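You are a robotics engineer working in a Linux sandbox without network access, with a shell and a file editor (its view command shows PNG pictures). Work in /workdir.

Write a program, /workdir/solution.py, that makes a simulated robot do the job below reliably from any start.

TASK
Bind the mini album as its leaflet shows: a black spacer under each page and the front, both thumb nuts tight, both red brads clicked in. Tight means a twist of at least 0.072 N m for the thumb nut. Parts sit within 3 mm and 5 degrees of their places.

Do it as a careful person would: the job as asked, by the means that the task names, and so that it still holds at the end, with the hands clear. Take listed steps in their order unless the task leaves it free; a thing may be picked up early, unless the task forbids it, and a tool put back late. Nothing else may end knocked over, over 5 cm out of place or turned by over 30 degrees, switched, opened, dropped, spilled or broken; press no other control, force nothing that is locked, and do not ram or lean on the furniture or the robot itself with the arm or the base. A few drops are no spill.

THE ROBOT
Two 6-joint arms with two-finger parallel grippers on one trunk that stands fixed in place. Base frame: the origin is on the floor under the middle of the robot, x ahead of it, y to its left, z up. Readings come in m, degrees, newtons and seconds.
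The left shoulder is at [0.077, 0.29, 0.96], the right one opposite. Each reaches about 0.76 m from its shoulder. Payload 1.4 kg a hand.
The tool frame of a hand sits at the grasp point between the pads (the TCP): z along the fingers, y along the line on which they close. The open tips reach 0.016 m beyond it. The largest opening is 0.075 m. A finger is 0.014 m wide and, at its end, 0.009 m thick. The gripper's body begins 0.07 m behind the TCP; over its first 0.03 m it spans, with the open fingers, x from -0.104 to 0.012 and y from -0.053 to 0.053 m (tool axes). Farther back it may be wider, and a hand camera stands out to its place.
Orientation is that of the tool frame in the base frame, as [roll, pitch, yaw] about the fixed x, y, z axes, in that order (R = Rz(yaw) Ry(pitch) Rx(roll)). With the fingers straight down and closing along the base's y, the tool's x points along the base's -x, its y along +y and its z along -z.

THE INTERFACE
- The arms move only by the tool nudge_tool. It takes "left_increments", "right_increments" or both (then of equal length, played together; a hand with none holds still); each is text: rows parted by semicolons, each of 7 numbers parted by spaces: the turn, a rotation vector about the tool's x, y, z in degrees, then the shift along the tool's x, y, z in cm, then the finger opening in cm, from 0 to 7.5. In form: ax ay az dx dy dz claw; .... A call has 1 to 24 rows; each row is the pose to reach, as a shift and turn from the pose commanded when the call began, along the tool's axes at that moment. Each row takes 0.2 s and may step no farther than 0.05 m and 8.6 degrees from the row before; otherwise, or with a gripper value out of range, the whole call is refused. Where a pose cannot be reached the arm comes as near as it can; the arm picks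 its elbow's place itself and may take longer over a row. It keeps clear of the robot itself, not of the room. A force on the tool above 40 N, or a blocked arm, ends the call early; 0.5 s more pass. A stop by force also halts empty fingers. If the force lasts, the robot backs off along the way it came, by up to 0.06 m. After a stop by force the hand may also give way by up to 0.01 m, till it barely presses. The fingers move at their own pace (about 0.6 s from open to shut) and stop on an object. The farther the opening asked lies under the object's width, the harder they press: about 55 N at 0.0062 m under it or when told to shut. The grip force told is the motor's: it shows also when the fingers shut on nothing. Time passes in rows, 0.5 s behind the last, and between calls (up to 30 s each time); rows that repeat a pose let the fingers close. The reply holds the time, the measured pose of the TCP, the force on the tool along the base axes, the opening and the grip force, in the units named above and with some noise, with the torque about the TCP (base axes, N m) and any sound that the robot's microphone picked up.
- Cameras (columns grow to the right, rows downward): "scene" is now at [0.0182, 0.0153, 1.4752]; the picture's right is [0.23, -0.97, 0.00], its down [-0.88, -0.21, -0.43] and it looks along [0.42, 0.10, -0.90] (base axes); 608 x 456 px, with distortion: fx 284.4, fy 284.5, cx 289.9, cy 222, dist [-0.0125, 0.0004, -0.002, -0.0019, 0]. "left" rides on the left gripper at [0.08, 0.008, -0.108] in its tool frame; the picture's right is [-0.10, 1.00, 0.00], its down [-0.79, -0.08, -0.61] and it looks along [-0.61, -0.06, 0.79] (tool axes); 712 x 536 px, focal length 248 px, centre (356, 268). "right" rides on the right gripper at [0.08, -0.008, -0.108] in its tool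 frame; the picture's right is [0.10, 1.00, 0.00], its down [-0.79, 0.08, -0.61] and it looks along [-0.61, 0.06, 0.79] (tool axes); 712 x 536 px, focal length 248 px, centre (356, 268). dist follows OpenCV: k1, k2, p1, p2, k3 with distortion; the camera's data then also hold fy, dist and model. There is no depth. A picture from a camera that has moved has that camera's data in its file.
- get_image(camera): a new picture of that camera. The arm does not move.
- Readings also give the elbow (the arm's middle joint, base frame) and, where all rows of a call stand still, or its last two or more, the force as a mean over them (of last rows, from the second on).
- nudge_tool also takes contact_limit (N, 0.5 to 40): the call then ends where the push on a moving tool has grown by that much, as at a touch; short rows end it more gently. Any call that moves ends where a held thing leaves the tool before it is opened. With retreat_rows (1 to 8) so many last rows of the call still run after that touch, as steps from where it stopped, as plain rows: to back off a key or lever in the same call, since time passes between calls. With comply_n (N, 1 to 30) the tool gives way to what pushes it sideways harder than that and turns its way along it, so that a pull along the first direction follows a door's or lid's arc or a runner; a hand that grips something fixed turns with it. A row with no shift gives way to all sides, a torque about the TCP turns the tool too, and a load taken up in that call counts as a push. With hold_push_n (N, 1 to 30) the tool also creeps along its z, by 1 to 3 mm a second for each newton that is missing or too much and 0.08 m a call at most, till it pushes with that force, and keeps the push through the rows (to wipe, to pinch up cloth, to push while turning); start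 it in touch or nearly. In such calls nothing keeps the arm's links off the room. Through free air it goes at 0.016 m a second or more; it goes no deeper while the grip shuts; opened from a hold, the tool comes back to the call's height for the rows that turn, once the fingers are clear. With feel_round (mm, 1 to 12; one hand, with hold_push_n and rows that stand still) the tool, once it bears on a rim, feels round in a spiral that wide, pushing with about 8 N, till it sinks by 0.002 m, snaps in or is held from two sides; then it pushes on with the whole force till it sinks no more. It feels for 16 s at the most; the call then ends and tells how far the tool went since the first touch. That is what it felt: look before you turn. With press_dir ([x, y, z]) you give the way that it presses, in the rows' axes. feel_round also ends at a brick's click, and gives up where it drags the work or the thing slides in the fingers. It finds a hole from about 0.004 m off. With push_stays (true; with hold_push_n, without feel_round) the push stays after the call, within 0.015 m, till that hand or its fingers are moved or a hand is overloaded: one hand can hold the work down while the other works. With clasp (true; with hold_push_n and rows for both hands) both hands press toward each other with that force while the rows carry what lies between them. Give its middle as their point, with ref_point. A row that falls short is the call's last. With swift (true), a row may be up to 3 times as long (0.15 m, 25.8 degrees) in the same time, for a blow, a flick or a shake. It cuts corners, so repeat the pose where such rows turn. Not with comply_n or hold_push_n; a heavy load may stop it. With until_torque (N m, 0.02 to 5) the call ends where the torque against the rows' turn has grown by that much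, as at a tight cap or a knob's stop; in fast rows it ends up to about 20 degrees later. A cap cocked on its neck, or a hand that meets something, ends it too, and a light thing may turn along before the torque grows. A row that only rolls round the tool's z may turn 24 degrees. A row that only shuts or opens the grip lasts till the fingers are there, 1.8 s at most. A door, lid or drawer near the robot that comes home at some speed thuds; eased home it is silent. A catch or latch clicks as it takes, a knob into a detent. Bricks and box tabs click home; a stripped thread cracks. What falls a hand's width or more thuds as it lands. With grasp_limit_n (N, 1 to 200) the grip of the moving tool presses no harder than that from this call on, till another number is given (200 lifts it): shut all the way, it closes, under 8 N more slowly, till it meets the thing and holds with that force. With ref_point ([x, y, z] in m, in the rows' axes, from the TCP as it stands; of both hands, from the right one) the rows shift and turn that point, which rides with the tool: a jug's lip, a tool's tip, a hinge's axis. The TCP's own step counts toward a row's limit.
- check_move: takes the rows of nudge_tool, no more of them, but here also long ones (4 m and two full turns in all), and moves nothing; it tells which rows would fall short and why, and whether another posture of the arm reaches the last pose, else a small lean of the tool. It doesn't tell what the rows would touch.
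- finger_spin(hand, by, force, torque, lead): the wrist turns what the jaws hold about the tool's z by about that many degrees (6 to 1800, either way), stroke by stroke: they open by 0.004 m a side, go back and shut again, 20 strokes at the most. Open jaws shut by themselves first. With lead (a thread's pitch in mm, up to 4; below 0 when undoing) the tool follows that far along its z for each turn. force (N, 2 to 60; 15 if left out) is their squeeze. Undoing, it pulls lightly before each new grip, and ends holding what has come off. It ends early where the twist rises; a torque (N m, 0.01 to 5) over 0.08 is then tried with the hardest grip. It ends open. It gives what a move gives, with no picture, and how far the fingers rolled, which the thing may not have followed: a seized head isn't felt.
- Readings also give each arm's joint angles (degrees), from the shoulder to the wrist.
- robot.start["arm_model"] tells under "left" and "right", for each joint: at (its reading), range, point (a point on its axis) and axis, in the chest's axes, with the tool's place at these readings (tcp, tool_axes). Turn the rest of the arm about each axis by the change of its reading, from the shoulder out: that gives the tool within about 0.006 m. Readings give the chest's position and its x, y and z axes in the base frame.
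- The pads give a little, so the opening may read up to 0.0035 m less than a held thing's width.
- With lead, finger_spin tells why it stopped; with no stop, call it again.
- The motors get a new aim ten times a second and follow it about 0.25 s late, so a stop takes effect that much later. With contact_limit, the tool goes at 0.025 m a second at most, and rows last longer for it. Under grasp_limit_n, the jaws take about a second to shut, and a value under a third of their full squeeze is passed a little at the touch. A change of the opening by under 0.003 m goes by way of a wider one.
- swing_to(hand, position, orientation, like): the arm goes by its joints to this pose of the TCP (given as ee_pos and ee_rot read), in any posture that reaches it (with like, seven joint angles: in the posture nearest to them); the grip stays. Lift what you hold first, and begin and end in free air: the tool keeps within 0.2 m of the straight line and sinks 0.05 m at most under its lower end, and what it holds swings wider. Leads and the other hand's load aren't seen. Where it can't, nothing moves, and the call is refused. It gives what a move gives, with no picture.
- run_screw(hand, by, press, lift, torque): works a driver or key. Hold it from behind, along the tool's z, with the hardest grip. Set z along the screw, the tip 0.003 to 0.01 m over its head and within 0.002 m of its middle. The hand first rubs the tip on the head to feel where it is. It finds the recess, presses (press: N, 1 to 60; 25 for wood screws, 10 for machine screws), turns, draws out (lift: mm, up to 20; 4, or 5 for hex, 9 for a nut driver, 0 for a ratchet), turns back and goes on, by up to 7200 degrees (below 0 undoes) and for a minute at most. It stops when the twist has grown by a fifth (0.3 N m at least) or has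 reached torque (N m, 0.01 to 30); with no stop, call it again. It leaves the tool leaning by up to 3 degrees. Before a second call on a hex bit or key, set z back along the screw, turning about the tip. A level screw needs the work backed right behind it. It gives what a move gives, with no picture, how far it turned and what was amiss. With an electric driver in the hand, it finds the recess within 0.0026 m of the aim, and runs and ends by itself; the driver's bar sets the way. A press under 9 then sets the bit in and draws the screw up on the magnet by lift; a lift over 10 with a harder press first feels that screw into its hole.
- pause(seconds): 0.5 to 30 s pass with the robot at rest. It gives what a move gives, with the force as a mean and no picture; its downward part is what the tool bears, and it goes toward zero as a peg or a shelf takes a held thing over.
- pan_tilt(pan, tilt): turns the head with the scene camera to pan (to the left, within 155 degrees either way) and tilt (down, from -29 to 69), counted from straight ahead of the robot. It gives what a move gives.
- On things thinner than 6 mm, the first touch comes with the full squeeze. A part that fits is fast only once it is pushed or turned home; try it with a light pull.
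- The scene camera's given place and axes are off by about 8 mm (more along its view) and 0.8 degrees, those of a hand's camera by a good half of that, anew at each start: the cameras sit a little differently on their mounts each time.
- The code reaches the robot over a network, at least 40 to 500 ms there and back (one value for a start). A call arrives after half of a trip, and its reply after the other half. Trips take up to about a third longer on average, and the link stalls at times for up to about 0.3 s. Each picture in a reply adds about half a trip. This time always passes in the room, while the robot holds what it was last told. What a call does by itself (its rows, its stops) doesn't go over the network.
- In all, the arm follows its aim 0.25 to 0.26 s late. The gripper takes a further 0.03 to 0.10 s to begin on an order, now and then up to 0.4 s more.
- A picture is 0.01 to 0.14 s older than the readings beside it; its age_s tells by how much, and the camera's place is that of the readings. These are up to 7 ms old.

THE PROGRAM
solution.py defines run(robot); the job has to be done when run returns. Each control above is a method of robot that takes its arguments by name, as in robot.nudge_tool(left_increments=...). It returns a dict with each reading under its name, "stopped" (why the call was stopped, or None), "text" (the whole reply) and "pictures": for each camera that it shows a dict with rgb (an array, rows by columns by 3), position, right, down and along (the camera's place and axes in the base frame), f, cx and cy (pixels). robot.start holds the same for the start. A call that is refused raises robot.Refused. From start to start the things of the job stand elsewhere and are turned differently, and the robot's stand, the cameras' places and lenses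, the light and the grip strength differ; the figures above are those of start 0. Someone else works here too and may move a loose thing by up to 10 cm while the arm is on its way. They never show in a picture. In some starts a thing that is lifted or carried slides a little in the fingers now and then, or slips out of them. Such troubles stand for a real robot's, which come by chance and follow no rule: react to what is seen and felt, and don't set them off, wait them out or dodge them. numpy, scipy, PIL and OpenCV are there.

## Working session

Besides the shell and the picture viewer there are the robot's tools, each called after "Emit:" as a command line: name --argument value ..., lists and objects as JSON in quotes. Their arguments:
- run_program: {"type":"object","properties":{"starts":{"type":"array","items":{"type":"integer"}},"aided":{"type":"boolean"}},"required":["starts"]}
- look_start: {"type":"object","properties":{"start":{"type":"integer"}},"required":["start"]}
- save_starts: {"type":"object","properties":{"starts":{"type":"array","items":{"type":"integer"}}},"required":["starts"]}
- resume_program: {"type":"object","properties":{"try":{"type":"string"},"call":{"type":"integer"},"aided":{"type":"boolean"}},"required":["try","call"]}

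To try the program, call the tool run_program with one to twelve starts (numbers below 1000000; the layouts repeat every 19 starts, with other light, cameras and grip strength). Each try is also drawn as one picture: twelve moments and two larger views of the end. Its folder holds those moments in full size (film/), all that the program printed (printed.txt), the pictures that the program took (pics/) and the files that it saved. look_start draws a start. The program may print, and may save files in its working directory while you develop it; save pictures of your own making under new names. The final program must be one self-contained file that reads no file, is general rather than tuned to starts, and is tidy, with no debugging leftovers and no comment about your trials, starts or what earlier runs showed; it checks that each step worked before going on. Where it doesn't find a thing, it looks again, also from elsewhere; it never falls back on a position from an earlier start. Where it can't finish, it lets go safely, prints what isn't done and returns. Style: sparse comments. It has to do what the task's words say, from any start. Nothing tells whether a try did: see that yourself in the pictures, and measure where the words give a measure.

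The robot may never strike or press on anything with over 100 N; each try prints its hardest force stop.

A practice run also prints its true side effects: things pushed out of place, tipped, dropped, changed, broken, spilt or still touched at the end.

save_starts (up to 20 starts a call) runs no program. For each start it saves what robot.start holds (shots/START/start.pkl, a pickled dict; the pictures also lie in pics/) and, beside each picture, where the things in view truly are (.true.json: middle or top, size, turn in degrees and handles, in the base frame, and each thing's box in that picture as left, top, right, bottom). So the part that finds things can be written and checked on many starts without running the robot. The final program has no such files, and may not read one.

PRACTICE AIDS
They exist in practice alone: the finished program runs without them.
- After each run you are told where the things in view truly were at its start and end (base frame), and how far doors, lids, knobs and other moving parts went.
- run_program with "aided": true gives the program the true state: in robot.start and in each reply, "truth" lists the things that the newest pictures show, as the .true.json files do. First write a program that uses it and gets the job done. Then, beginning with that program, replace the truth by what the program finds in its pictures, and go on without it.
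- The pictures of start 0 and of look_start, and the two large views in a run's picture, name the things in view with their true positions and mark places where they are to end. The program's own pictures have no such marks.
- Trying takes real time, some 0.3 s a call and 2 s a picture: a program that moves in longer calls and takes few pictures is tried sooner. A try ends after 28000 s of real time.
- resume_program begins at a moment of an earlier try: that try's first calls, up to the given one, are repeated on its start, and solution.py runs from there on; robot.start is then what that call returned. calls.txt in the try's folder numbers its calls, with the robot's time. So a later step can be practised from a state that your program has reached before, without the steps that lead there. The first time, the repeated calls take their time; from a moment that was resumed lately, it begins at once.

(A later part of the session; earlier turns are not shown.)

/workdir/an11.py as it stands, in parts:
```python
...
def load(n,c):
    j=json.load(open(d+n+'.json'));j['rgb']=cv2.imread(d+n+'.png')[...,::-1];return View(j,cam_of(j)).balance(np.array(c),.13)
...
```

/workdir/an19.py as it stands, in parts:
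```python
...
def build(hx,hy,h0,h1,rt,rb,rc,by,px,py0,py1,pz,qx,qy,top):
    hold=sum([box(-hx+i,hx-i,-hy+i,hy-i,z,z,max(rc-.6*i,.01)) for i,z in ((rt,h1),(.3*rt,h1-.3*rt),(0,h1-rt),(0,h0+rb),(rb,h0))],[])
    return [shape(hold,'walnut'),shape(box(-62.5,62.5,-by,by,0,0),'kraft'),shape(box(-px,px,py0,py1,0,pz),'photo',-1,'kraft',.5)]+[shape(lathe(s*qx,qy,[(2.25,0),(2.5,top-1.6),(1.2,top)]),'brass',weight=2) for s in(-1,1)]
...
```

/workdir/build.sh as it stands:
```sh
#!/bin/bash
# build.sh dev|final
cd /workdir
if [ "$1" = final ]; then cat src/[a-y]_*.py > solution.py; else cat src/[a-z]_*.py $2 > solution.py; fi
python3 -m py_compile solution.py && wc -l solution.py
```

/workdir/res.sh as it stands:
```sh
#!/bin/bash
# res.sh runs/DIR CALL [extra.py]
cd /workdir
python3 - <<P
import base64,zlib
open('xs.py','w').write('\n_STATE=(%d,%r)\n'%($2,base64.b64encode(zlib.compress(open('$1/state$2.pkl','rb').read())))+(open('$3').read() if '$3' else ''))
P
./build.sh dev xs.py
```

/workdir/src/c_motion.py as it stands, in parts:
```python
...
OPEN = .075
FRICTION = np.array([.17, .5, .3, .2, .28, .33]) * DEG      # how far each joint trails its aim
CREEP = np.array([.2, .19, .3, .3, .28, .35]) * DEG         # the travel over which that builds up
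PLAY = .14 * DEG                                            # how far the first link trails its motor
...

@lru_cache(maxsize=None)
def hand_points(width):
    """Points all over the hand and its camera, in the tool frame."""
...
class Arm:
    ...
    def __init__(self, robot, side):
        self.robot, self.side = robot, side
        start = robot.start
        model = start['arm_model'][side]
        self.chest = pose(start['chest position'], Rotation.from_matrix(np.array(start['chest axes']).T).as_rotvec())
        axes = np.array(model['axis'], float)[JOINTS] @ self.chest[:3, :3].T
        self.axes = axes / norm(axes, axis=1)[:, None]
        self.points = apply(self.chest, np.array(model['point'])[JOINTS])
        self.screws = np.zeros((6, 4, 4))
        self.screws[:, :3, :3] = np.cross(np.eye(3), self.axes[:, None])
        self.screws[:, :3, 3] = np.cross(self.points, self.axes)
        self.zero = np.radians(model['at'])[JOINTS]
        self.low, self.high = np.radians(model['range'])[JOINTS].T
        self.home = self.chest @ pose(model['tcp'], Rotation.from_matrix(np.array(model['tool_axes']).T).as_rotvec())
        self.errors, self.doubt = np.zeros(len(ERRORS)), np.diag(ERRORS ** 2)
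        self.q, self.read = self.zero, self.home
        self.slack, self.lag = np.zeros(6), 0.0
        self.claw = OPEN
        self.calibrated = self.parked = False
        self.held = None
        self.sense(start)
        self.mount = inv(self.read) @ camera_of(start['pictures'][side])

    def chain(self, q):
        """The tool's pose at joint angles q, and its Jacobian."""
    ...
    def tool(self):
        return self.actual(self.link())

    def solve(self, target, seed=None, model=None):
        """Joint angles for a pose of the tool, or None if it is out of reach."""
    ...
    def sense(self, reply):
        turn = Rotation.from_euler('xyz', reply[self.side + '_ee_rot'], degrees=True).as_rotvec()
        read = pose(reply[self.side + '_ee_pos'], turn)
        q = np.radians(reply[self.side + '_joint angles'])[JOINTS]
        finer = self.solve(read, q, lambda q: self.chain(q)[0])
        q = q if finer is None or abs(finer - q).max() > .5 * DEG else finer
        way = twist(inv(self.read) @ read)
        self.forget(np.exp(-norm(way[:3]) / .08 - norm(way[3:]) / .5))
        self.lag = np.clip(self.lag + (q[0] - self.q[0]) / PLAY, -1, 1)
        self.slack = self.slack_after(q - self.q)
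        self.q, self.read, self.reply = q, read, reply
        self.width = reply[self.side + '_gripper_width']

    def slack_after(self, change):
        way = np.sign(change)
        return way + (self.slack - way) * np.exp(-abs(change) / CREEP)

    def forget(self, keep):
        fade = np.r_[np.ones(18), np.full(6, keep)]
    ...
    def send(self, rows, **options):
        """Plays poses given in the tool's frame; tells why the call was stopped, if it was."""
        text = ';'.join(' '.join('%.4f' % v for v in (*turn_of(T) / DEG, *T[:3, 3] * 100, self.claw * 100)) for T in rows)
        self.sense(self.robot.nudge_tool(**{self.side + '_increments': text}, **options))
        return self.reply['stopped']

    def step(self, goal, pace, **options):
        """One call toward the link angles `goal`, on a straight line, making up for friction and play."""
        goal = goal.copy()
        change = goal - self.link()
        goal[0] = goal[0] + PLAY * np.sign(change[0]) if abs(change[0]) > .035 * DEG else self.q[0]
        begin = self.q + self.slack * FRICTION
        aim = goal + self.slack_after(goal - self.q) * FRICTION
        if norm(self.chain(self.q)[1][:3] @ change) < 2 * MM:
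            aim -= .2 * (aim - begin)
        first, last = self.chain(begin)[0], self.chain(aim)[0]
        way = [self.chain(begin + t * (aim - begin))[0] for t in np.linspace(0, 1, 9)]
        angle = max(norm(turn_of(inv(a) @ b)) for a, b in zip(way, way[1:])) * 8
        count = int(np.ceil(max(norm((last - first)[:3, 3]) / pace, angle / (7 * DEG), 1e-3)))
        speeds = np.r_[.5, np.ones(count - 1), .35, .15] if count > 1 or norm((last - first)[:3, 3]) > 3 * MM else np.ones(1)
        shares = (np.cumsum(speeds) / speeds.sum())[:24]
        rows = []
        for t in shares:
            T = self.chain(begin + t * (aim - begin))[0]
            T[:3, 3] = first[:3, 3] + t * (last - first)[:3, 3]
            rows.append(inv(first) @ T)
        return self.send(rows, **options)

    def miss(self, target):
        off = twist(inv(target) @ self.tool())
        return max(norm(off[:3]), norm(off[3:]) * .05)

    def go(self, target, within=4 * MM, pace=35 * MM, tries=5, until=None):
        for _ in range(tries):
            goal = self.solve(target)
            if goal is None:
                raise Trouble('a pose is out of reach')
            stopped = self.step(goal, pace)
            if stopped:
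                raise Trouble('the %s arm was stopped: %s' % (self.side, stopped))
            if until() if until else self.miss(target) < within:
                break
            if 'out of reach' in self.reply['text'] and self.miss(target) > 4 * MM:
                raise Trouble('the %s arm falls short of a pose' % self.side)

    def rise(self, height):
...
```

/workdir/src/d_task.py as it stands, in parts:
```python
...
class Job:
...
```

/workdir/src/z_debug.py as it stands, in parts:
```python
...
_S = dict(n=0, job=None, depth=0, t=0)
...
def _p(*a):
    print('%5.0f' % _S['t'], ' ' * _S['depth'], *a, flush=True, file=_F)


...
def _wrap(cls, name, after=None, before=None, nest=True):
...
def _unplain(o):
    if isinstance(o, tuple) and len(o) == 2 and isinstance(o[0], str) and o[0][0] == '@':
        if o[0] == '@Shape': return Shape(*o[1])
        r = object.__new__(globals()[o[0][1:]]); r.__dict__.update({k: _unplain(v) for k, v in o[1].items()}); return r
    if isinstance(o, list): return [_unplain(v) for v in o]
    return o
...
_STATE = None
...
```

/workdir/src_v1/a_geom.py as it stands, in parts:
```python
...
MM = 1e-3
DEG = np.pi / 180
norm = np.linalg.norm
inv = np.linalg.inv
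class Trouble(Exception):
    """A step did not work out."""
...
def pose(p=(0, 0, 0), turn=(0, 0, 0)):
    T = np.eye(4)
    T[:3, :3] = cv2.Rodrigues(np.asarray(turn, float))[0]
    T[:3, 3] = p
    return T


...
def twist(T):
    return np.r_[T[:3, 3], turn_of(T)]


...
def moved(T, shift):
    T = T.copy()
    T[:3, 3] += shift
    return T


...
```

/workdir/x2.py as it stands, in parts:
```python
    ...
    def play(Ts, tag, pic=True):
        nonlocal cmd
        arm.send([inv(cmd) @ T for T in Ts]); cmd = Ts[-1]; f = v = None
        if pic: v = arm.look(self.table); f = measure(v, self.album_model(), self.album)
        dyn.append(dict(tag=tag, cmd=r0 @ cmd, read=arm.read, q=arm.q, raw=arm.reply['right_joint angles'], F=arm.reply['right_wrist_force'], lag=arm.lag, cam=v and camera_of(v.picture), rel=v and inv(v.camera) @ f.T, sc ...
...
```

```bash
cd /workdir && cat src/e_knobs.py src/z_debug.py; ls runs; cat replay.py mont.py
```

```text
    # ------------------------------------------------------------ nuts and brads

    def scout(self, knob):
        """Looks over the table for a loose nut or brad."""
        arm = self.arms[0]
        self.use(arm)
        arm.claw = OPEN
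        bearing = arm.bearing(self.album)
        middle = self.table + knob.foot + 6 * MM
        for ahead, aside, turn in ((60, -40, -15), (40, 20, 30), (0, -80, -50), (-60, 0, 0)):
            spot = apply(level(self.album[:3, 3], bearing), np.array([ahead, aside, 110]) * MM)
            self.travel(arm, hand_pose(spot, bearing + turn * DEG, 10 * DEG))
            view = arm.look(self.table)
            view.hide(self.album_model(), self.album, 4)
            found = search(view, knob.shapes, np.r_[spot[:2], middle], .33, [0], 4)
            fits = [fit(view, knob.shapes, above(T, -6 * MM), spread(6, 2, .5, .1), (6, 4, 3, 2, 1.5))
                    for score, T in found if score > .25]
            fits = [f for f in fits if f.score > .45]
            if fits:
                knob.put(min(fits, key=lambda f: norm(f.T[:2, 3] - arm.points[0, :2])).T, 10 * MM, 3 * MM)
                return

    def sight_knob(self, arm, knob, radius=0.0):
        """Refines a knob's place by one more view; a view tells its direction well and its distance poorly."""
        view = arm.look(self.table)
        if apart(knob.T, self.album) < 60 * MM:
            hidden = view.hidden.copy()
            view.hide(knob.shapes, knob.T, 5)
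            self.sight_album(arm, view)
            view.hidden = hidden
        else:
            view.hide(self.album_model(), self.album)
        guess = knob.T
        if radius:
            guess = above(search(view, knob.shapes, knob.T[:3, 3] + (0, 0, 6 * MM), radius, [0])[0][1], -6 * MM)
        found = fit(view, knob.shapes, guess, spread(5, 5, .3, .1), (10, 8, 6, 4, 3, 2, 1.5))
        if found.score < .45:
            return False
        ray = found.T[:3, 3] + (0, 0, 6 * MM) - view.camera[:3, 3]
        noise = np.outer(ray, ray) * .025 ** 2 + np.eye(3) * (.3 * MM) ** 2
        doubt = knob.doubt + np.eye(3) * (.4 * MM) ** 2
        gain = doubt @ inv(doubt + noise)
        knob.T, knob.doubt = moved(knob.T, gain @ (found.T - knob.T)[:3, 3]), doubt - gain @ doubt
        return True

    def take_knob(self, arm, knob, grip):
        self.use(arm)
        arm.claw = knob.opening
        for height, radius in ((45, 25), (18, 0), (7, 0)):
            self.travel(arm, above(knob.T @ grip, height * MM))
            if not self.sight_knob(arm, knob, radius * MM):
                knob.T = None
                return False
        arm.go(knob.T @ grip, .8 * MM, tries=5)
        self.sight_knob(arm, knob)
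        if arm.miss(knob.T @ grip) > 1.2 * MM:
            arm.go(knob.T @ grip, .8 * MM, tries=5)
        return self.lift(arm, knob)

    def fetch(self, knob, place):
        """Picks a knob up so that it can be set on a place; gives the arm and the knob's pose there."""
        if knob.T is None:
            self.scout(knob)
            return None
        goals = [level(place[:3, 3], turn * DEG) for turn in (0, 30, -30)]
        way = self.plan(knob, knob.T, goals)
        if way is None:
            raise Trouble('the %s lies out of reach' % knob.name)
        _, arm, grip, goal = way
        return (arm, goal) if self.take_knob(arm, knob, grip) else None

    def poise(self, arm, knob, goal):
        def near(within=.5 * MM):
            off = (arm.tool() @ arm.held - goal)[:3, 3]
            return norm(off[:2]) < within and abs(off[2]) < 1.5 * MM

        self.travel(arm, above(goal, 10 * MM) @ inv(arm.held))
        self.check(arm, knob)
        for _ in range(3):
            arm.go(goal @ inv(arm.held), tries=7, until=near)
            self.check(arm, knob)
            if near(.8 * MM):
                break

    def screw_on(self, nut):
        seat = self.album @ self.seat(nut)
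        label = self.album @ pose((0, -8 * MM, self.height))
        got = self.fetch(nut, label)
        if not got:
            return False
        arm, goal = got
        if lean_of(arm.held) < np.pi - 4 * DEG:
            self.travel(arm, above(goal, 12 * MM) @ inv(arm.held))
            self.check(arm, nut)
            arm.go(above(goal, 3 * MM) @ inv(arm.held), 1.5 * MM)
            self.check(arm, nut)
            arm.go(above(goal, -MM) @ inv(arm.held), tries=1, pace=2 * MM)
            nut.put(level(np.r_[(arm.tool() @ arm.held)[:2, 3], label[2, 3]], 0), 1.5 * MM, .3 * MM)
            self.let_go(arm, nut)
            return False
        goal = level(seat[:3, 3], yaw_of(goal))
        tip = POST * MM - self.height
        self.poise(arm, nut, above(goal, tip + 2 * MM))
        arm.go(above(goal, tip - 4 * MM) @ inv(arm.held), tries=1, pace=2 * MM)
        self.check(arm, nut)
        for _ in range(5):
            arm.sense(self.robot.finger_spin(hand=arm.side, by=720, force=15, torque=.11, lead=.8))
            print(arm.reply['text'][:400], twist(inv(seat) @ arm.tool() @ arm.held)[:3] / MM)
            arm.look(self.table)
            if 'no stop' not in arm.reply['text'] and 'ris' in arm.reply['text']:
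                break
        arm.claw = nut.opening
        self.let_go(arm, nut)
        arm.look(self.table)
        self.fitted.append(nut)
        return True

    def click_in(self, brad):
        seat = self.album @ self.seat(brad)
        got = self.fetch(brad, seat)
        if not got:
            return False
        arm, goal = got
        self.poise(arm, brad, above(goal, PIN + 2 * MM))
        arm.go(above(goal, -2 * MM) @ inv(arm.held), tries=1, pace=2 * MM)
        self.check(arm, brad)
        arm.send([np.eye(4)] * 8, hold_push_n=15, feel_round=3, press_dir=list(-arm.tool()[2, :3]))
        print(arm.reply['text'][:400], twist(inv(seat) @ arm.tool() @ arm.held)[:3] / MM)
        self.check(arm, brad)
        self.let_go(arm, brad)
        arm.look(self.table)
        self.fitted.append(brad)
        return True


def run(robot):
    Job(robot).work()


# ---- dev only
import pickle, traceback, time as _time
np.set_printoptions(suppress=True, linewidth=200, precision=2)
_U = spread(1, 1, 1, 1)
_S = dict(n=0, job=None, depth=0, t=0)
_LOG = []
_F = open('trace.txt', 'w')


def _p(*a):
    print('%5.0f' % _S['t'], ' ' * _S['depth'], *a, flush=True, file=_F)


def _draw(view, items, sc=2, pad=25):
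    im = cv2.resize(np.clip(view.rgb[..., ::-1] * 125, 0, 255).astype('u1'), None, fx=sc, fy=sc, interpolation=cv2.INTER_CUBIC); U = []
    for shapes, C, hidden in items:
        keep = view.hidden; view.hidden = hidden
        for s, p, n in outline(view, shapes, C):
            if len(p) < 3: continue
            u = view.pixels(apply(C, p)); o, w = trace(view, s, u, n, 2); U.append(u)
            for a, b, c in zip(u, o, w): cv2.circle(im, tuple(np.round(((a + .5) * sc - .5) * 4).astype(int)), 3, (0, 255, 0) if c > .3 and abs(b) < 1 else (0, 0, 255), -1, cv2.LINE_AA, 2)
        view.hidden = keep
    return im


def _flush():
    v = _S.get('view')
    if v is not None and v.fits:
        items = [(s, C, h) for sc, s, C, h in v.fits.values()]
        im = _draw(v, items)
        cv2.imwrite('o%03d.jpg' % v.num, im if v.dist is not None else im[::-1, ::-1][230:, 200:-200], [1, 85])
    _S['view'] = None


_init0 = View.__init__
def _init(self, picture, camera):
    _init0(self, picture, camera); _flush(); _S['n'] += 1; self.num = _S['n']; self.fits = {}; _S['view'] = self
View.__init__ = _init
_fit0 = fit
def fit(view, shapes, start, sigma, reaches=(5, 4, 3, 2, 1.5)):
    f = _fit0(view, shapes, start, sigma, reaches)
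    k = (shapes[0].colour, len(shapes))
    if reaches[-1] <= 1.5:
        if f.score >= view.fits.get(k, (0,))[0]: view.fits[k] = (f.score, shapes, inv(view.camera) @ f.T, view.hidden.copy())
        _LOG.append(('fit', view.num, k, view.camera, start, f))
        if _S.get('quiet') != view.num or 1: _S.setdefault('fits', []).append((view.num, k[0], round(f.score, 2), f.seen, twist(inv(start) @ f.T) / _U))
    return f
_look0 = Arm.look
def _look(self, table):
    v = _look0(self, table)
    _LOG.append(('look', v.num, self.side, v.picture if _KEEP else None, v.camera, self.tool(), self.mount, self.width, self.q, self.lag, self.read, self.held, table, _S['t']))
    return v
Arm.look = _look
_KEEP = False


def _fits():
    F = _S.pop('fits', [])
    best = {}
    for f in F: best.setdefault(f[:2], []).append(f)
    for k, L in best.items():
        b = max(L, key=lambda f: f[2]); _p('  o%03d' % b[0], *b[1:], '(%d fits)' % len(L) if len(L) > 1 else '')


def _wrap(cls, name, after=None, before=None, nest=True):
    if not hasattr(cls, name): return
    f0 = getattr(cls, name)
    def f(self, *a, **k):
        if before: _fits(); _p(name, before(self, *a, **k))
        _S['depth'] += nest
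        try: r = f0(self, *a, **k)
        except Trouble as e:
            _fits(); _p(name, 'TROUBLE', e); raise
        finally: _S['depth'] -= nest
        if after: _fits(); _p(name, '->', after(self, r, *a, **k))
        return r
    setattr(cls, name, f)


def _xyz(T): return 'None' if T is None else '%s yaw %.1f lean %.1f' % (np.round(T[:3, 3] * 1000, 1), yaw_of(T) / DEG, lean_of(T) / DEG)
_sense0 = Arm.sense
def _sense(self, reply):
    _sense0(self, reply); _S['t'] = reply['t']
    _LOG.append(('sense', self.side, self.q, self.read, reply[self.side + '_wrist_force'], reply[self.side + '_wrist_torque'], self.width, reply['t']))
    txt = reply['text']
    for line in txt.split('\n'):
        if any(w in line.lower() for w in ('reach', 'sound', 'click', 'thud', 'crack', 'heard', 'stop', 'spin', 'twist', 'felt', 'turned')): _p('TEXT', line[:260])
    if reply['stopped']: _p('STOPPED', reply['stopped'])
Arm.sense = _sense
_step0 = Arm.step
def _step(self, goal, pace, **k):
    q0, s0 = self.link(), self.slack
    r = _step0(self, goal, pace, **k)
    _LOG.append(('step', self.side, q0, goal, self.link(), s0))
    _S['steps'] = _S.get('steps', 0) + 1
    return r
Arm.step = _step
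def _goafter(self, r, target, *a, **k):
    T = self.tool(); n = _S.pop('steps', 0)
    return '%s x%d off %s %s F %s w %.1f' % (np.round(target[:3, 3] * 1000), n, (T - target)[:3, 3] * 1000, turn_of(T @ inv(target)) / DEG, self.reply[self.side + '_wrist_force'], self.width * 1000)
_wrap(Arm, 'go', _goafter, nest=False)
_wrap(Arm, 'grip', lambda s, r, *a, **k: 'w %.1f f %s' % (s.width * 1000, s.reply[s.side + '_grip_force']), nest=False)
_learn0 = Arm.learn
def _learn(self, view, found, known):
    rel = inv(view.camera) @ found.T; b = twist(inv(known) @ self.actual(view.link) @ self.mount @ rel) / _U
    _learn0(self, view, found, known); _fits()
    _p('learn', b, '->', twist(inv(known) @ view.camera @ rel) / _U)
Arm.learn = _learn
_wrap(Job, 'calibrate', lambda s, r, a: '%s J %s sag %s base %s tool %s' % (a.side, a.errors[:6] / DEG, a.errors[6:9] / DEG, a.errors[9:12] / MM, a.errors[12:18] / _U))
_wrap(Job, 'find_album', lambda s, r: _xyz(s.album))
_wrap(Job, 'survey', lambda s, r, *a: '\n' + '\n'.join('      %s %s' % (h.name, _xyz(h.T)) for h in s.todo if isinstance(h, Sheet)))
_wrap(Job, 'sight_knob', lambda s, r, arm, k, *a: '%s %s sd %s' % (r, _xyz(k.T), np.sqrt(np.diag(k.doubt)) * 1000), nest=False)
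_wrap(Job, 'scout', lambda s, r, k: _xyz(k.T))
_wrap(Job, 'recover', lambda s, r, k: _xyz(k.T), lambda s, k: k.name)
_wrap(Job, 'plan', lambda s, r, sheet, *a: r and '%s cost %.0f %s grip %s tilt %.0f' % (sheet.name, r[0], r[1].side, np.round(r[2][:3, 3] * 1000), np.degrees(np.arcsin(r[2][2, 0])) * -1), nest=False)
_wrap(Job, 'sight', lambda s, r, arm, sheet, *a: '%s %s' % (r, _xyz(sheet.T)), nest=False)
_wrap(Job, 'check', lambda s, r, arm, part: (s.hole_offsets(arm, part) / MM).ravel() if isinstance(part, Sheet) else twist(inv(s.album @ s.seat(part)) @ arm.tool() @ arm.held) / _U, nest=False)
_wrap(Job, 'take', lambda s, r, *a: r)
_wrap(Job, 'lies_home', lambda s, r, *a: r)
def _dump(s, part):
    keep = s.robot; s.robot = None
    for a in s.arms: a.robot = None; a.reply = {k: v for k, v in a.reply.items() if k != 'pictures'}
    open('state%d.pkl' % _S['calls'], 'wb').write(pickle.dumps(_plain(s)))
    s.robot = keep
    for a in s.arms: a.robot = keep
    return '==== %s call %d' % (part.name, _S['calls'])
def _plain(o):
    if isinstance(o, Shape): return ('@Shape', tuple(o))
    if isinstance(o, Part): return ('@' + type(o).__name__, {k: _plain(v) if k != 'barred' else [] for k, v in vars(o).items()})
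    if isinstance(o, (Job, Arm)): return ('@' + type(o).__name__, {k: _plain(v) for k, v in vars(o).items()})
    if isinstance(o, list): return [_plain(v) for v in o]
    return o
def _unplain(o):
    if isinstance(o, tuple) and len(o) == 2 and isinstance(o[0], str) and o[0][0] == '@':
        if o[0] == '@Shape': return Shape(*o[1])
        r = object.__new__(globals()[o[0][1:]]); r.__dict__.update({k: _unplain(v) for k, v in o[1].items()}); return r
    if isinstance(o, list): return [_unplain(v) for v in o]
    return o
for _n in ('bind', 'screw_on', 'click_in'): _wrap(Job, _n, None, _dump)
class _Proxy:
    def __init__(s, r): s.r = r; s.start = r.start; s.Refused = r.Refused
    def __getattr__(s, n):
        def f(**k):
            _S['calls'] += 1
            return getattr(s.r, n)(**k)
        return f
_S['calls'] = 0
_STATE = None
exec(_EXTRA) if '_EXTRA' in globals() else None
_run0 = run
def run(robot):
    robot = _Proxy(robot)
    try:
        if _STATE is None: _run0(robot)
        else:
            import base64, zlib
            job = _unplain(pickle.loads(zlib.decompress(base64.b64decode(_STATE[1])))); job.robot = robot; _S['calls'] = _STATE[0]
            for a in job.arms: a.robot = robot
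            if '_patch' in globals(): _patch(job)
            job.work()
    except Exception: _fits(); print(traceback.format_exc()[-700:]); _p(traceback.format_exc())
    _flush(); pickle.dump([tuple(tuple(x) if isinstance(x, Fit) else x for x in l) for l in _LOG], open('log.pkl', 'wb'))
002_start0
003_start0
003_start3
004_start0
005_start0
006_start0
006_start3
007_start0
007_start3
007_start9
008_start0
008_start9
009_start0
009_start12
009_start3
009_start7
from lib import *
import os
class Run:
    def __init__(s,d):
        s.d=d='runs/'+d;s.L=pickle.load(open(d+'/log.pkl','rb'));s.looks={}
        P=sorted([f for f in os.listdir(d+'/pics') if f.endswith('.png') and 'scene' not in f and not f.startswith('000')],key=lambda f:int(f.split('_')[0]))
        for l,f in zip([l for l in s.L if l[0]=='look'],P): s.looks[l[1]]=(l,d+'/pics/'+f)
    def view(s,n):
        l,f=s.looks[n];j=json.load(open(f[:-4]+'.json'));j['rgb']=cv2.imread(f)[...,::-1]
        v=View(j,l[4]);v.tool,v.width,v.held,v.side,v.table=l[5],l[7],l[11],l[2],l[12];v.hide(gripper_model(l[7]),l[5]);return v.balance(np.r_[l[5][:2,3],l[12]],.15)
    def fits(s,n,colour):
        F=[l for l in s.L if l[0]=='fit' and l[1]==n and l[2][0]==colour]
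        l=max(F,key=lambda l:l[5][2]);return s.looks[n][0][4]@inv(l[3])@l[5][0],l[5][2]
def crop(v,p,r,sc=6,gain=125):
    u=v.project(np.array(p)).astype(int);im=np.clip(v.rgb[...,::-1]*gain,0,255).astype('u1');im=np.pad(im,((200,200),(200,200),(0,0)));u=u+200
    return cv2.resize(im[u[1]-r[1]:u[1]+r[1],u[0]-r[0]:u[0]+r[0]],None,fx=sc,fy=sc,interpolation=cv2.INTER_CUBIC)
import cv2,numpy as np,sys
def mont(fs,out,cols=2,crop=None,sc=1,flip=True):
    ims=[]
    for f in fs:
        a=cv2.imread(f) if isinstance(f,str) else f
        if flip and not (isinstance(f,str) and 'scene' in f): a=a[::-1,::-1]
        if crop: a=a[crop[1]:crop[3],crop[0]:crop[2]]
        a=cv2.resize(np.ascontiguousarray(a),None,fx=sc,fy=sc,interpolation=cv2.INTER_CUBIC if sc>=1 else cv2.INTER_AREA)
        if isinstance(f,str): cv2.putText(a,f.split('/')[-1][:-4],(4,14),0,.5,(0,255,255),1)
        ims.append(a)
    H=max(a.shape[0] for a in ims);W=max(a.shape[1] for a in ims)
    ims=[np.pad(a,((0,H-a.shape[0]),(0,W-a.shape[1]),(0,0))) for a in ims]
    while len(ims)%cols: ims.append(ims[0]*0)
    cv2.imwrite(out,np.vstack([np.hstack(ims[i:i+cols]) for i in range(0,len(ims),cols)]))
```

```bash
cd /workdir && ls runs/009_start7 | grep -v "^o" | tr '\n' ' '; echo; ls runs/009_start7/film; grep -v "TEXT\|learn\|walnut" runs/009_start7/trace.txt | tail -70 | cut -c1-200; cat runs/009_start7/printed.txt | cut -c1-700 | tail -30
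```

```text
calls.txt film film.png log.pkl pics printed.txt solution.py state143.pkl state225.pkl state25.pkl state252.pkl state276.pkl state320.pkl state356.pkl state375.pkl state428.pkl state441.pkl state483.pkl state566.pkl state571.pkl state596.pkl state61.pkl state623.pkl state627.pkl state649.pkl state695.pkl state702.pkl state85.pkl trace.txt 
00_0s.png
01_69s.png
02_100s.png
03_142s.png
04_177s.png
05_249s.png
06_311s.png
07_433s.png
08_536s.png
09_736s.png
10_905s.png
11_1074s.png
  950     o163 brass 0.98 41 [-0.32 -0.11  0.44 -0.   -0.01  0.  ] 
  950   sight_knob -> True [365.2 -28.2 794.9] yaw 0.0 lean 0.0 sd [0.36 0.38 0.67]
  956   go -> [365. -28. 814.] x5 off [-0.47 -0.21 -0.12] [ 0.14 -0.16 -0.18] F [2.1, 3.1, -0.9] w 36.0
  956     o164 brass 0.98 42 [-0.43 -0.43  1.27  0.    0.    0.  ] 
  956   sight_knob -> True [365.2 -28.2 795.1] yaw 0.0 lean 0.0 sd [0.39 0.41 0.72]
  958   grip -> w 16.7 f 30.3
  960   go -> [364. -30. 827.] x1 off [2.59 1.87 0.26] [ 0.08 -0.25 -0.01] F [2.2, 2.4, -0.4] w 16.7
  961   go -> [367. -28. 844.] x1 off [-0.48 -0.43 -0.59] [-0.24  0.27  0.02] F [-0.2, -0.4, -1.9] w 16.7
  962   go -> [413. -38. 844.] x1 off [-0.21  0.57  0.06] [0.06 0.01 0.06] F [3.2, 3.4, -1.3] w 16.7
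  964   go -> [413. -38. 835.] x1 off [-1.2  -1.23 -2.13] [-0.37  0.5  -0.04] F [-0.9, -0.8, -0.4] w 16.7
  964     o165 brass 0.8 20 [-0.09 -0.   -0.86 -0.   -0.02  0.  ] 
  964   check -> [-0.33 -1.95 18.88 -1.17  0.44 44.12]
  967   go -> [413. -38. 825.] x3 off [-0.09  0.14  0.64] [0.08 0.06 0.05] F [-3.9, -4.1, -1.1] w 16.7
  967     o166 brass 0.95 20 [-0.04 -0.02 -0.64 -0.   -0.01  0.  ] 
  967   check -> [-0.82  0.42 10.76 -0.53  0.1  44.49]
  976   go -> [413. -38. 825.] x7 off [ 1.01 -0.23  1.42] [ 0.11 -0.04 -0.2 ] F [1.6, 1.8, -0.4] w 16.7
  976     o167 brass 0.95 20 [-0.06 -0.03 -1.12  0.   -0.01  0.  ] 
  976   check -> [ 0.83  0.29 11.51 -0.4   0.07 44.1 ]
  984   go -> [413. -38. 825.] x7 off [ 0.03 -0.49 -0.4 ] [-0.18  0.04  0.03] F [-0.7, -0.8, -0.9] w 16.7
  984     o168 brass 0.9 20 [-0.05 -0.01 -0.66 -0.   -0.01  0.  ] 
  984   check -> [ 0.42 -0.1  10.02 -0.65  0.02 44.43]
  986   go -> [413. -38. 819.] x1 off [ 0.85 -0.73  4.24] [ 0.29 -0.1   0.  ] F [1.7, 2.1, 1.1] w 16.7
  986     o169 brass 1.0 20 [-0.01 -0.02 -0.59 -0.   -0.01  0.  ] 
  986   check -> [ 0.95 -0.07  8.48 -0.04  0.06 44.45]
 1061   grip -> w 26.3 f 0.9
 1062   go -> [417. -36. 833.] x1 off [ 1.58 -2.6  -9.11] [-0.99 -0.43 -0.02] F [-2.2, -1.2, -1.4] w 26.2
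 1062  click_in ==== brad call 695
 1064    go -> [419. -38. 844.] x1 off [ 1.18 -1.23  1.  ] [-0.28 -0.62 -0.25] F [0.2, 0.5, -0.6] w 75.1
 1068    go -> [443. -13. 874.] x1 off [-1.31  2.74 -2.02] [-0.34  0.33 -0.07] F [0.6, 0.0, 0.4] w 75.1
 1070    go -> [443. -13. 874.] x1 off [-0.9  -1.37  0.97] [ 0.02  0.08 -0.05] F [3.1, 2.1, -0.1] w 75.1
 1072    go -> [388.  19. 874.] x1 off [0.34 2.14 0.06] [ 0.04 -0.17 -0.01] F [3.0, 1.3, 0.0] w 75.1
 1073    go -> [388.  19. 874.] x1 off [-0.51 -0.36  0.28] [ 0.16 -0.1   0.19] F [1.2, 1.8, -0.3] w 75.1
 1073     o173 red 0.79 14 [ 1.75  2.72  0.44 -0.01 -0.    0.  ] (3 fits)
 1073   scout -> [171.4 258.3 760.8] yaw 0.0 lean 0.0
 1073  click_in ==== brad call 702
 1073   plan -> None
 1073   click_in TROUBLE the brad lies out of reach
 1073  recover brad
 1073  recover -> [171.4 258.3 760.8] yaw 0.0 lean 0.0
 1073  click_in ==== brad call 702
 1073   plan -> None
 1073   click_in TROUBLE the brad lies out of reach
 1073  recover brad
 1073  recover -> [171.4 258.3 760.8] yaw 0.0 lean 0.0
 1073  click_in ==== brad call 702
 1073   plan -> None
 1073   click_in TROUBLE the brad lies out of reach
 1073  recover brad
 1073  recover -> [171.4 258.3 760.8] yaw 0.0 lean 0.0
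 1073  click_in ==== brad call 702
 1073   plan -> None
 1073   click_in TROUBLE the brad lies out of reach
 1073  recover brad
 1073  recover -> [171.4 258.3 760.8] yaw 0.0 lean 0.0
 1073  click_in ==== brad call 702
 1073   plan -> None
 1073   click_in TROUBLE the brad lies out of reach
 1073  recover brad
 1073  recover -> [171.4 258.3 760.8] yaw 0.0 lean 0.0
 1073  Traceback (most recent call last):
  File "solution.py", line 1302, in run
    if _STATE is None: _run0(robot)
                       ~~~~~^^^^^^^
  File "solution.py", line 1146, in run
    Job(robot).work()
    ~~~~~~~~~~~~~~~^^
  File "solution.py", line 1005, in work
    raise Trouble('the %s is not fitted' % part.name)
<run_path>.Trouble: the brad is not fitted

right_ee_pos: [0.3645, 0.0173, 0.8096]
right_ee_rot: [178 [ 0.73  2.24 -3.24]
t: 1057.5
left_ee_pos: [0.2569, 0.3687, 0.9986]
left_ee_rot: [179.8, 1.9, 176.4]
left_wrist_force: [-0.3, -1.5, -0.3]
left_mean force: [0.31, 0.08, 0.13]
left_wrist_torque: [0.0, 0.0, -0.02]
left_gripper_width: 0.0658
left_grip_force: 0.3
left_joint angles: [-15.6, -6.5, 0.0, 106.2, 78.4, 89.6, -19.2]
left_elbow: [0.0487, 0.2952, 1.2224]
right_ee_pos: [0.4328, -0.0356, 0.8095]
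right_ee_rot: [178.9 [ 7.15 10.27 -5.09]
the brad lies out of reach
the brad lies out of reach
the brad lies out of reach
the brad lies out of reach
the brad lies out of reach
Traceback (most recent call last):
  File "solution.py", line 1302, in run
    if _STATE is None: _run0(robot)
                       ~~~~~^^^^^^^
  File "solution.py", line 1146, in run
    Job(robot).work()
    ~~~~~~~~~~~~~~~^^
  File "solution.py", line 1005, in work
    raise Trouble('the %s is not fitted' % part.name)
<run_path>.Trouble: the brad is not fitted
```

View /workdir/start0/pics/000_scene.png

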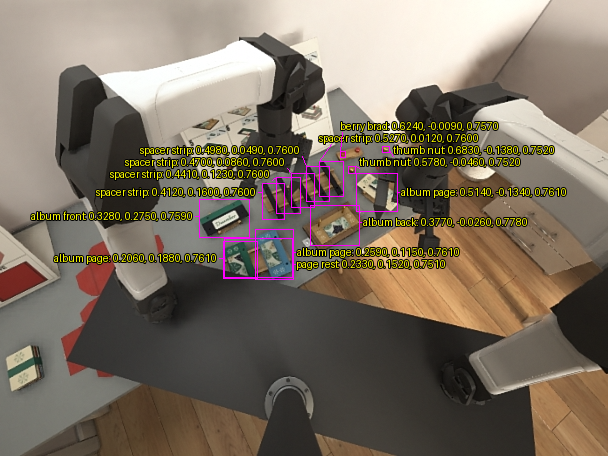

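```bash
cd /workdir && cp -r src src_v2 && python3 - <<'P'
import re
s=open('src/c_motion.py').read()
s=s.replace("FRICTION = np.array([.17, .5, .3, .2, .28, .33]) * DEG ","FRICTION = np.array([.17, .5, .24, .15, .24, .27]) * DEG")
s=s.replace("self.slack, self.lag = np.zeros(6), 0.0\n","self.slack, self.lag, self.load = np.zeros(6), 0.0, np.zeros(3)\n")
s=s.replace("self.slack = self.slack_after(q - self.q)","self.slack = slack_after(self.slack, q - self.q)")
s=s.replace('''    def slack_after(self, change):
        way = np.sign(change)
        return way + (self.slack - way) * np.exp(-abs(change) / CREEP)

''','')
s=s.replace('''@lru_cache(maxsize=None)
def hand_points''','''def slack_after(slack, change):
    """The joints' friction (-1 to 1) after a further turn."""
    way = np.sign(change)
    return way + (slack - way) * np.exp(-abs(change) / CREEP)


@lru_cache(maxsize=None)
def hand_points''')
s=s.replace("aim = goal + self.slack_after(goal - self.q) * FRICTION","aim = goal + slack_after(self.slack, goal - self.q) * FRICTION")
s=s.replace('''        first, last = self.chain(begin)[0], self.chain(aim)[0]
''','''        first, last = self.unload(), self.chain(aim)[0]
''')
s=s.replace('''        self.sense(self.robot.nudge_tool(**{self.side + '_increments': text}, **options))
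        return self.reply['stopped']
''','''        self.sense(self.robot.nudge_tool(**{self.side + '_increments': text}, **options))
        if self.reply['stopped']:
            self.load = np.zeros(3)
        return self.reply['stopped']

    def unload(self):
        """The pose now commanded, from which the next rows count; it lies beyond whatever the tool presses on."""
        load, self.load = self.load, np.zeros(3)
        return moved(self.chain(self.q + self.slack * FRICTION)[0], load)
''')
s=s.replace('''        for _ in range(tries):
            goal = self.solve(target)
            if goal is None:
                raise Trouble('a pose is out of reach')
            stopped = self.step(goal, pace)
            if stopped:
                raise Trouble('the %s arm was stopped: %s' % (self.side, stopped))
            if until() if until else self.miss(target) < within:
                break
            if 'out of reach' in self.reply['text'] and self.miss(target) > 4 * MM:
                raise Trouble('the %s arm falls short of a pose' % self.side)
''','''        short = np.zeros(3)
        for _ in range(tries):
            goal = self.solve(target)
            if goal is None:
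                raise Trouble('a pose is out of reach')
            self.heed(self.step(goal, pace))
            if until() if until else self.miss(target) < within:
                break
            if 'out of reach' in self.reply['text'] and self.miss(target) > 4 * MM:
                raise Trouble('the %s arm falls short of a pose' % self.side)
            before, short = short, (target - self.tool())[:3, 3]
            if max(norm(before), norm(short)) < 30 * MM and before @ short > (3.5 * MM) ** 2:
                self.load = before + short
                break

    def heed(self, stopped):
        if stopped:
            raise Trouble('the %s arm was stopped: %s' % (self.side, stopped))

    def press(self, target, sway=(0, 0, 0), cross=(0, 0, 0), rows=18):
        """Goes toward a pose that may lie beyond a touch, swaying so that what is held can find its way in."""
        start, first = moved(self.tool(), self.load), self.unload()
        way = twist(inv(start) @ target)
        link, motor, slack = self.link(), self.q.copy(), self.slack
        poses = []
        for k in range(1, rows + 1):
            t = min(k / (.55 * rows), 1)
            swing = np.multiply(sway, np.sin(k * np.pi / 3)) + np.multiply(cross, np.sin(k * np.pi / 4.5))
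            goal = self.solve(moved(start @ pose(t * way[:3], t * way[3:]), swing * (k < rows)), link)
            if goal is None:
                raise Trouble('a pose is out of reach')
            turned = np.r_[np.clip(motor[0], goal[0] - PLAY, goal[0] + PLAY), goal[1:]]
            turned[0] = goal[0] + PLAY * np.sign(goal[0] - link[0]) if abs(goal[0] - link[0]) > .02 * DEG else turned[0]
            link, motor, slack = goal, turned, slack_after(slack, turned - motor)
            poses.append(inv(first) @ self.chain(motor + slack * FRICTION)[0])
        self.heed(self.send(poses))
        self.load = np.array([0, 0, min(target[2, 3] - self.tool()[2, 3], 0)])
''')
open('src/c_motion.py','w').write(s)

s=open('src/z_debug.py').read()
a=s.index("    for line in txt.split('\\n'):"); b=s.index("    if reply['stopped']: _p('STOPPED'")
s=s[:a]+'''    for line in txt.split('\\n'):
        if line.strip() and not line.startswith(('t:', 'left_', 'right_', 'chest', 'head pan', 'arm_model')) and 'stops so far' not in line and line not in _SEEN: _p('TEXT', line[:600])
        if len(_SEEN) < 60 and _S['calls'] < 1: _SEEN.add(line)
'''+s[b:]
s=s.replace("_LOG = []\n","_LOG = []\n_SEEN = set()\n")
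s=s.replace("_wrap(Arm, 'go', _goafter, nest=False)","_wrap(Arm, 'go', _goafter, nest=False)\n_wrap(Arm, 'press', _goafter, nest=False)")
s=s.replace('''            job = _unplain(pickle.loads(zlib.decompress(base64.b64decode(_STATE[1])))); job.robot = robot; _S['calls'] = _STATE[0]
            for a in job.arms: a.robot = robot
            if '_patch' in globals(): _patch(job)
''','''            jobs = [(_unplain(pickle.loads(zlib.decompress(base64.b64decode(b)))), n) for n, b in _STATE]
            job, _S['calls'] = min(jobs, key=lambda j: abs(max(a.reply['t'] for a in j[0].arms) - robot.start['t']))
            job.robot = robot
            fresh = Job.__new__(Job)
            for a in job.arms:
                a.robot = robot; a.__dict__.setdefault('load', np.zeros(3))
            if '_patch' in globals(): _patch(job, _S['calls'])
''')
open('src/z_debug.py','w').write(s)
open('res.sh','w').write('''#!/bin/bash
# res.sh extra.py|- DIR:CALL ...
cd /workdir
python3 - "$@" <<'P'
import base64,zlib,sys
S=[(int(a.split(':')[1]),base64.b64encode(zlib.compress(open('runs/%s/state%s.pkl'%tuple(a.split(':')),'rb').read()))) for a in sys.argv[2:]]
open('xs.py','w').write('\\n_STATE=%r\\n'%S+(open(sys.argv[1]).read() if sys.argv[1]!='-' else ''))
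P
./build.sh dev xs.py
''')
P
grep "TEXT" runs/009_start7/trace.txt | cut -c8-300 | sed 's/^ *//' | sed 's/[0-9.]\+/N/g' | sort | uniq -c | sort -rn | head; sed -n 592,600p runs/009_start7/calls.txt | cut -c1-150; ls runs/009_start3/state*; grep -n "sight_knob\|scout" runs/009_start3/trace.txt | head -20
```

```text
1310 solution.py  File "<stdin>", line 107
    open('res.sh','w').write('''#!/bin/bash
                             ^
SyntaxError: unterminated triple-quoted string literal (detected at line 113)
cat: xs.py: No such file or directory
bash: unexpected EOF while looking for matching `''
```

```bash
cd /workdir && python3 - <<'P'
import json,glob,numpy as np
for s in range(19):
    L={}
    for f in glob.glob('shots/%d/pics/*.true.json'%s):
        j=json.load(open(f))
        for t in (j if isinstance(j,list) else j.get('things',j)):
            if any(w in t['name'] for w in('brad','nut')): L[(t['name'],tuple(t.get('middle',t.get('top'))))]=t
    if s==0: print(list(L.values())[0], set(k[0] for k in L))
    print(s,' | '.join('%s %s r%.3f'%(k[0][-5:],k[1],np.hypot(k[1][0]-.06,k[1][1]+.3)) for k in sorted(L)))
P
```

```text
Traceback (most recent call last):
  File "<stdin>", line 7, in <module>
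TypeError: 'NoneType' object is not iterable
```

```bash
cd /workdir && diff -r src src_v2 && cat > res.sh <<'EOS'
#!/bin/bash
# res.sh extra.py|- DIR:CALL ...
cd /workdir
python3 - "$@" <<'P'
import base64,zlib,sys
S=[(int(a.split(':')[1]),base64.b64encode(zlib.compress(open('runs/%s/state%s.pkl'%tuple(a.split(':')),'rb').read()))) for a in sys.argv[2:]]
open('xs.py','w').write('\n_STATE=%r\n'%S+(open(sys.argv[1]).read() if sys.argv[1]!='-' else ''))
P
./build.sh dev xs.py
EOS
python3 - <<'EOP'
import re
s=open('src/c_motion.py').read()
s=s.replace("FRICTION = np.array([.17, .5, .3, .2, .28, .33]) * DEG ","FRICTION = np.array([.17, .5, .24, .15, .24, .27]) * DEG")
s=s.replace("self.slack, self.lag = np.zeros(6), 0.0\n","self.slack, self.lag, self.load = np.zeros(6), 0.0, np.zeros(3)\n")
s=s.replace("self.slack = self.slack_after(q - self.q)","self.slack = slack_after(self.slack, q - self.q)")
s=s.replace('''    def slack_after(self, change):
        way = np.sign(change)
        return way + (self.slack - way) * np.exp(-abs(change) / CREEP)

''','')
s=s.replace('''@lru_cache(maxsize=None)
def hand_points''','''def slack_after(slack, change):
    """The joints' friction (-1 to 1) after a further turn."""
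    way = np.sign(change)
    return way + (slack - way) * np.exp(-abs(change) / CREEP)


@lru_cache(maxsize=None)
def hand_points''')
s=s.replace("aim = goal + self.slack_after(goal - self.q) * FRICTION","aim = goal + slack_after(self.slack, goal - self.q) * FRICTION")
s=s.replace('''        first, last = self.chain(begin)[0], self.chain(aim)[0]
''','''        first, last = self.unload(), self.chain(aim)[0]
''')
s=s.replace('''        self.sense(self.robot.nudge_tool(**{self.side + '_increments': text}, **options))
        return self.reply['stopped']
''','''        self.sense(self.robot.nudge_tool(**{self.side + '_increments': text}, **options))
        if self.reply['stopped']:
            self.load = np.zeros(3)
        return self.reply['stopped']

    def unload(self):
        """The pose now commanded, from which the next rows count; it lies beyond whatever the tool presses on."""
        load, self.load = self.load, np.zeros(3)
        return moved(self.chain(self.q + self.slack * FRICTION)[0], load)
''')
s=s.replace('''        for _ in range(tries):
            goal = self.solve(target)
            if goal is None:
                raise Trouble('a pose is out of reach')
            stopped = self.step(goal, pace)
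            if stopped:
                raise Trouble('the %s arm was stopped: %s' % (self.side, stopped))
            if until() if until else self.miss(target) < within:
                break
            if 'out of reach' in self.reply['text'] and self.miss(target) > 4 * MM:
                raise Trouble('the %s arm falls short of a pose' % self.side)
''','''        short = np.zeros(3)
        for _ in range(tries):
            goal = self.solve(target)
            if goal is None:
                raise Trouble('a pose is out of reach')
            self.heed(self.step(goal, pace))
            if until() if until else self.miss(target) < within:
                break
            if 'out of reach' in self.reply['text'] and self.miss(target) > 4 * MM:
                raise Trouble('the %s arm falls short of a pose' % self.side)
            before, short = short, (target - self.tool())[:3, 3]
            if max(norm(before), norm(short)) < 30 * MM and before @ short > (3.5 * MM) ** 2:
                self.load = before + short
                break

    def heed(self, stopped):
        if stopped:
            raise Trouble('the %s arm was stopped: %s' % (self.side, stopped))

    def press(self, target, sway=(0, 0, 0), cross=(0, 0, 0), rows=18):
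        """Goes toward a pose that may lie beyond a touch, swaying so that what is held can find its way in."""
        start, first = moved(self.tool(), self.load), self.unload()
        way = twist(inv(start) @ target)
        link, motor, slack = self.link(), self.q, self.slack
        poses = []
        for k in range(1, rows + 1):
            t = min(k / (.55 * rows), 1)
            swing = np.multiply(sway, np.sin(k * np.pi / 3)) + np.multiply(cross, np.sin(k * np.pi / 4.5))
            goal = self.solve(moved(start @ pose(t * way[:3], t * way[3:]), swing * (k < rows)), link)
            if goal is None:
                raise Trouble('a pose is out of reach')
            turned = motors_for(goal, link, motor)
            link, motor, slack = goal, turned, slack_after(slack, turned - motor)
            poses.append(inv(first) @ self.chain(motor + slack * FRICTION)[0])
        self.heed(self.send(poses))
        self.load = np.array([0, 0, min(target[2, 3] - self.tool()[2, 3], 0)])
''')
s=s.replace('''        goal = goal.copy()
        change = goal - self.link()
        goal[0] = goal[0] + PLAY * np.sign(change[0]) if abs(change[0]) > .035 * DEG else self.q[0]
''','''        change = goal - self.link()
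        goal = motors_for(goal, self.link(), self.q)
''')
s=s.replace('''@lru_cache(maxsize=None)
def hand_points''','''def motors_for(goal, link, motor):
    """The motors' angles that bring the links to `goal`, in spite of the first joint's play."""
    turn = goal[0] - link[0]
    return np.r_[goal[0] + PLAY * np.sign(turn) if abs(turn) > .035 * DEG else motor[0], goal[1:]]


@lru_cache(maxsize=None)
def hand_points''')
open('src/c_motion.py','w').write(s)

s=open('src/z_debug.py').read()
a=s.index("    for line in txt.split('\\n'):"); b=s.index("    if reply['stopped']: _p('STOPPED'")
s=s[:a]+'''    for line in txt.split('\\n'):
        if line.strip() and not line.startswith(('t:', 'left_', 'right_', 'chest', 'head pan', 'arm_model')) and 'stops so far' not in line and _S['calls']: _p('TEXT', line[:600])
'''+s[b:]
s=s.replace("_wrap(Arm, 'go', _goafter, nest=False)","_wrap(Arm, 'go', _goafter, nest=False)\n_wrap(Arm, 'press', _goafter, nest=False)")
s=s.replace('''            job = _unplain(pickle.loads(zlib.decompress(base64.b64decode(_STATE[1])))); job.robot = robot; _S['calls'] = _STATE[0]
            for a in job.arms: a.robot = robot
            if '_patch' in globals(): _patch(job)
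''','''            jobs = [(_unplain(pickle.loads(zlib.decompress(base64.b64decode(b)))), n) for n, b in _STATE]
            job, _S['calls'] = min(jobs, key=lambda j: abs(max(a.reply['t'] for a in j[0].arms) - robot.start['t']))
            job.robot = robot
            for a in job.arms:
                a.robot = robot; a.__dict__.setdefault('load', np.zeros(3))
            if '_patch' in globals(): _patch(job, _S['calls'])
''')
open('src/z_debug.py','w').write(s)
EOP
grep "TEXT" runs/009_start7/trace.txt | cut -c8-300 | sed 's/^ *//' | sed 's/[0-9.]\+/N/g' | sort | uniq -c | sort -rn | head; sed -n 592,600p runs/009_start7/calls.txt | cut -c1-150; ls runs/009_start3/state*; grep -n "sight_knob\|scout" runs/009_start3/trace.txt | head -10; head -c 600 shots/0/pics/*scene.true.json
```

```text
    377 TEXT stops so far: N, the hardest at N N
      1 TEXT stopped in row N (right hand): the force on the tool passed its limit at N N (the readings are from after the stop); the commanded pose is now the measured one
592 812.8 s nudge_tool
593 812.9 s get_image
594 815.1 s nudge_tool
595 816.1 s nudge_tool
596 817.7 s nudge_tool
597 819.6 s nudge_tool
598 820.4 s nudge_tool
599 820.5 s get_image
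600 822.3 s nudge_tool
runs/009_start3/state114.pkl
runs/009_start3/state139.pkl
runs/009_start3/state183.pkl
runs/009_start3/state220.pkl
runs/009_start3/state25.pkl
runs/009_start3/state254.pkl
runs/009_start3/state322.pkl
runs/009_start3/state349.pkl
runs/009_start3/state368.pkl
runs/009_start3/state402.pkl
runs/009_start3/state428.pkl
runs/009_start3/state469.pkl
runs/009_start3/state474.pkl
runs/009_start3/state501.pkl
runs/009_start3/state529.pkl
runs/009_start3/state558.pkl
runs/009_start3/state578.pkl
649:  762   scout -> [598.3 -92.5 752.7] yaw 0.0 lean 0.0
655:  767   sight_knob -> True [597.2 -93.2 752.5] yaw 0.0 lean 0.0 sd [1.99 1.   2.04]
658:  769   sight_knob -> True [596.8 -93.4 752.8] yaw 0.0 lean 0.0 sd [1.47 0.76 1.2 ]
661:  771   sight_knob -> True [596.5 -93.6 753.3] yaw 0.0 lean 0.0 sd [1.3  0.69 0.93]
664:  773   sight_knob -> True [596.3 -93.5 752.4] yaw 0.0 lean 0.0 sd [1.22 0.65 0.81]
691:  806   sight_knob -> True [378.9 -21.2 798.6] yaw 0.0 lean 0.0 sd [0.4  0.42 0.48]
696:  808   sight_knob -> True [379.4 -21.2 798.9] yaw 0.0 lean 0.0 sd [0.41 0.44 0.56]
701:  811   sight_knob -> True [379.5 -21.2 799.2] yaw 0.0 lean 0.0 sd [0.45 0.48 0.61]
706:  817   sight_knob -> True [379.5 -21.4 799.3] yaw 0.0 lean 0.0 sd [0.49 0.52 0.63]
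729:  841   sight_knob -> True [376.5 -21.8 798.4] yaw 0.0 lean 0.0 sd [0.4  0.42 0.48]
{"time_s": 0.0, "things": [{"name": "spacer strip", "centre": [0.412, 0.16, 0.76], "size": [0.125, 0.016, 0.004], "yaw": 38.0, "tilt": 0, "foot_top_z": [0.758, 0.762], "box": [262, 183, 284, 219]}, {"name": "album page", "centre": [0.259, 0.115, 0.761], "size": [0.125, 0.058, 0.006], "yaw": -143.0, "tilt": 0, "foot_top_z": [0.758, 0.764], "box": [255, 229, 293, 279]}, {"name": "spacer strip", "centre": [0.441, 0.123, 0.76], "size": [0.125, 0.016, 0.004], "yaw": 38.0, "tilt": 0, "foot_top_z": [0.758, 0.762], "box": [276, 177, 300, 213]}, {"name": "album page", "centre": [0.59, -0.182, 0.761], "
```

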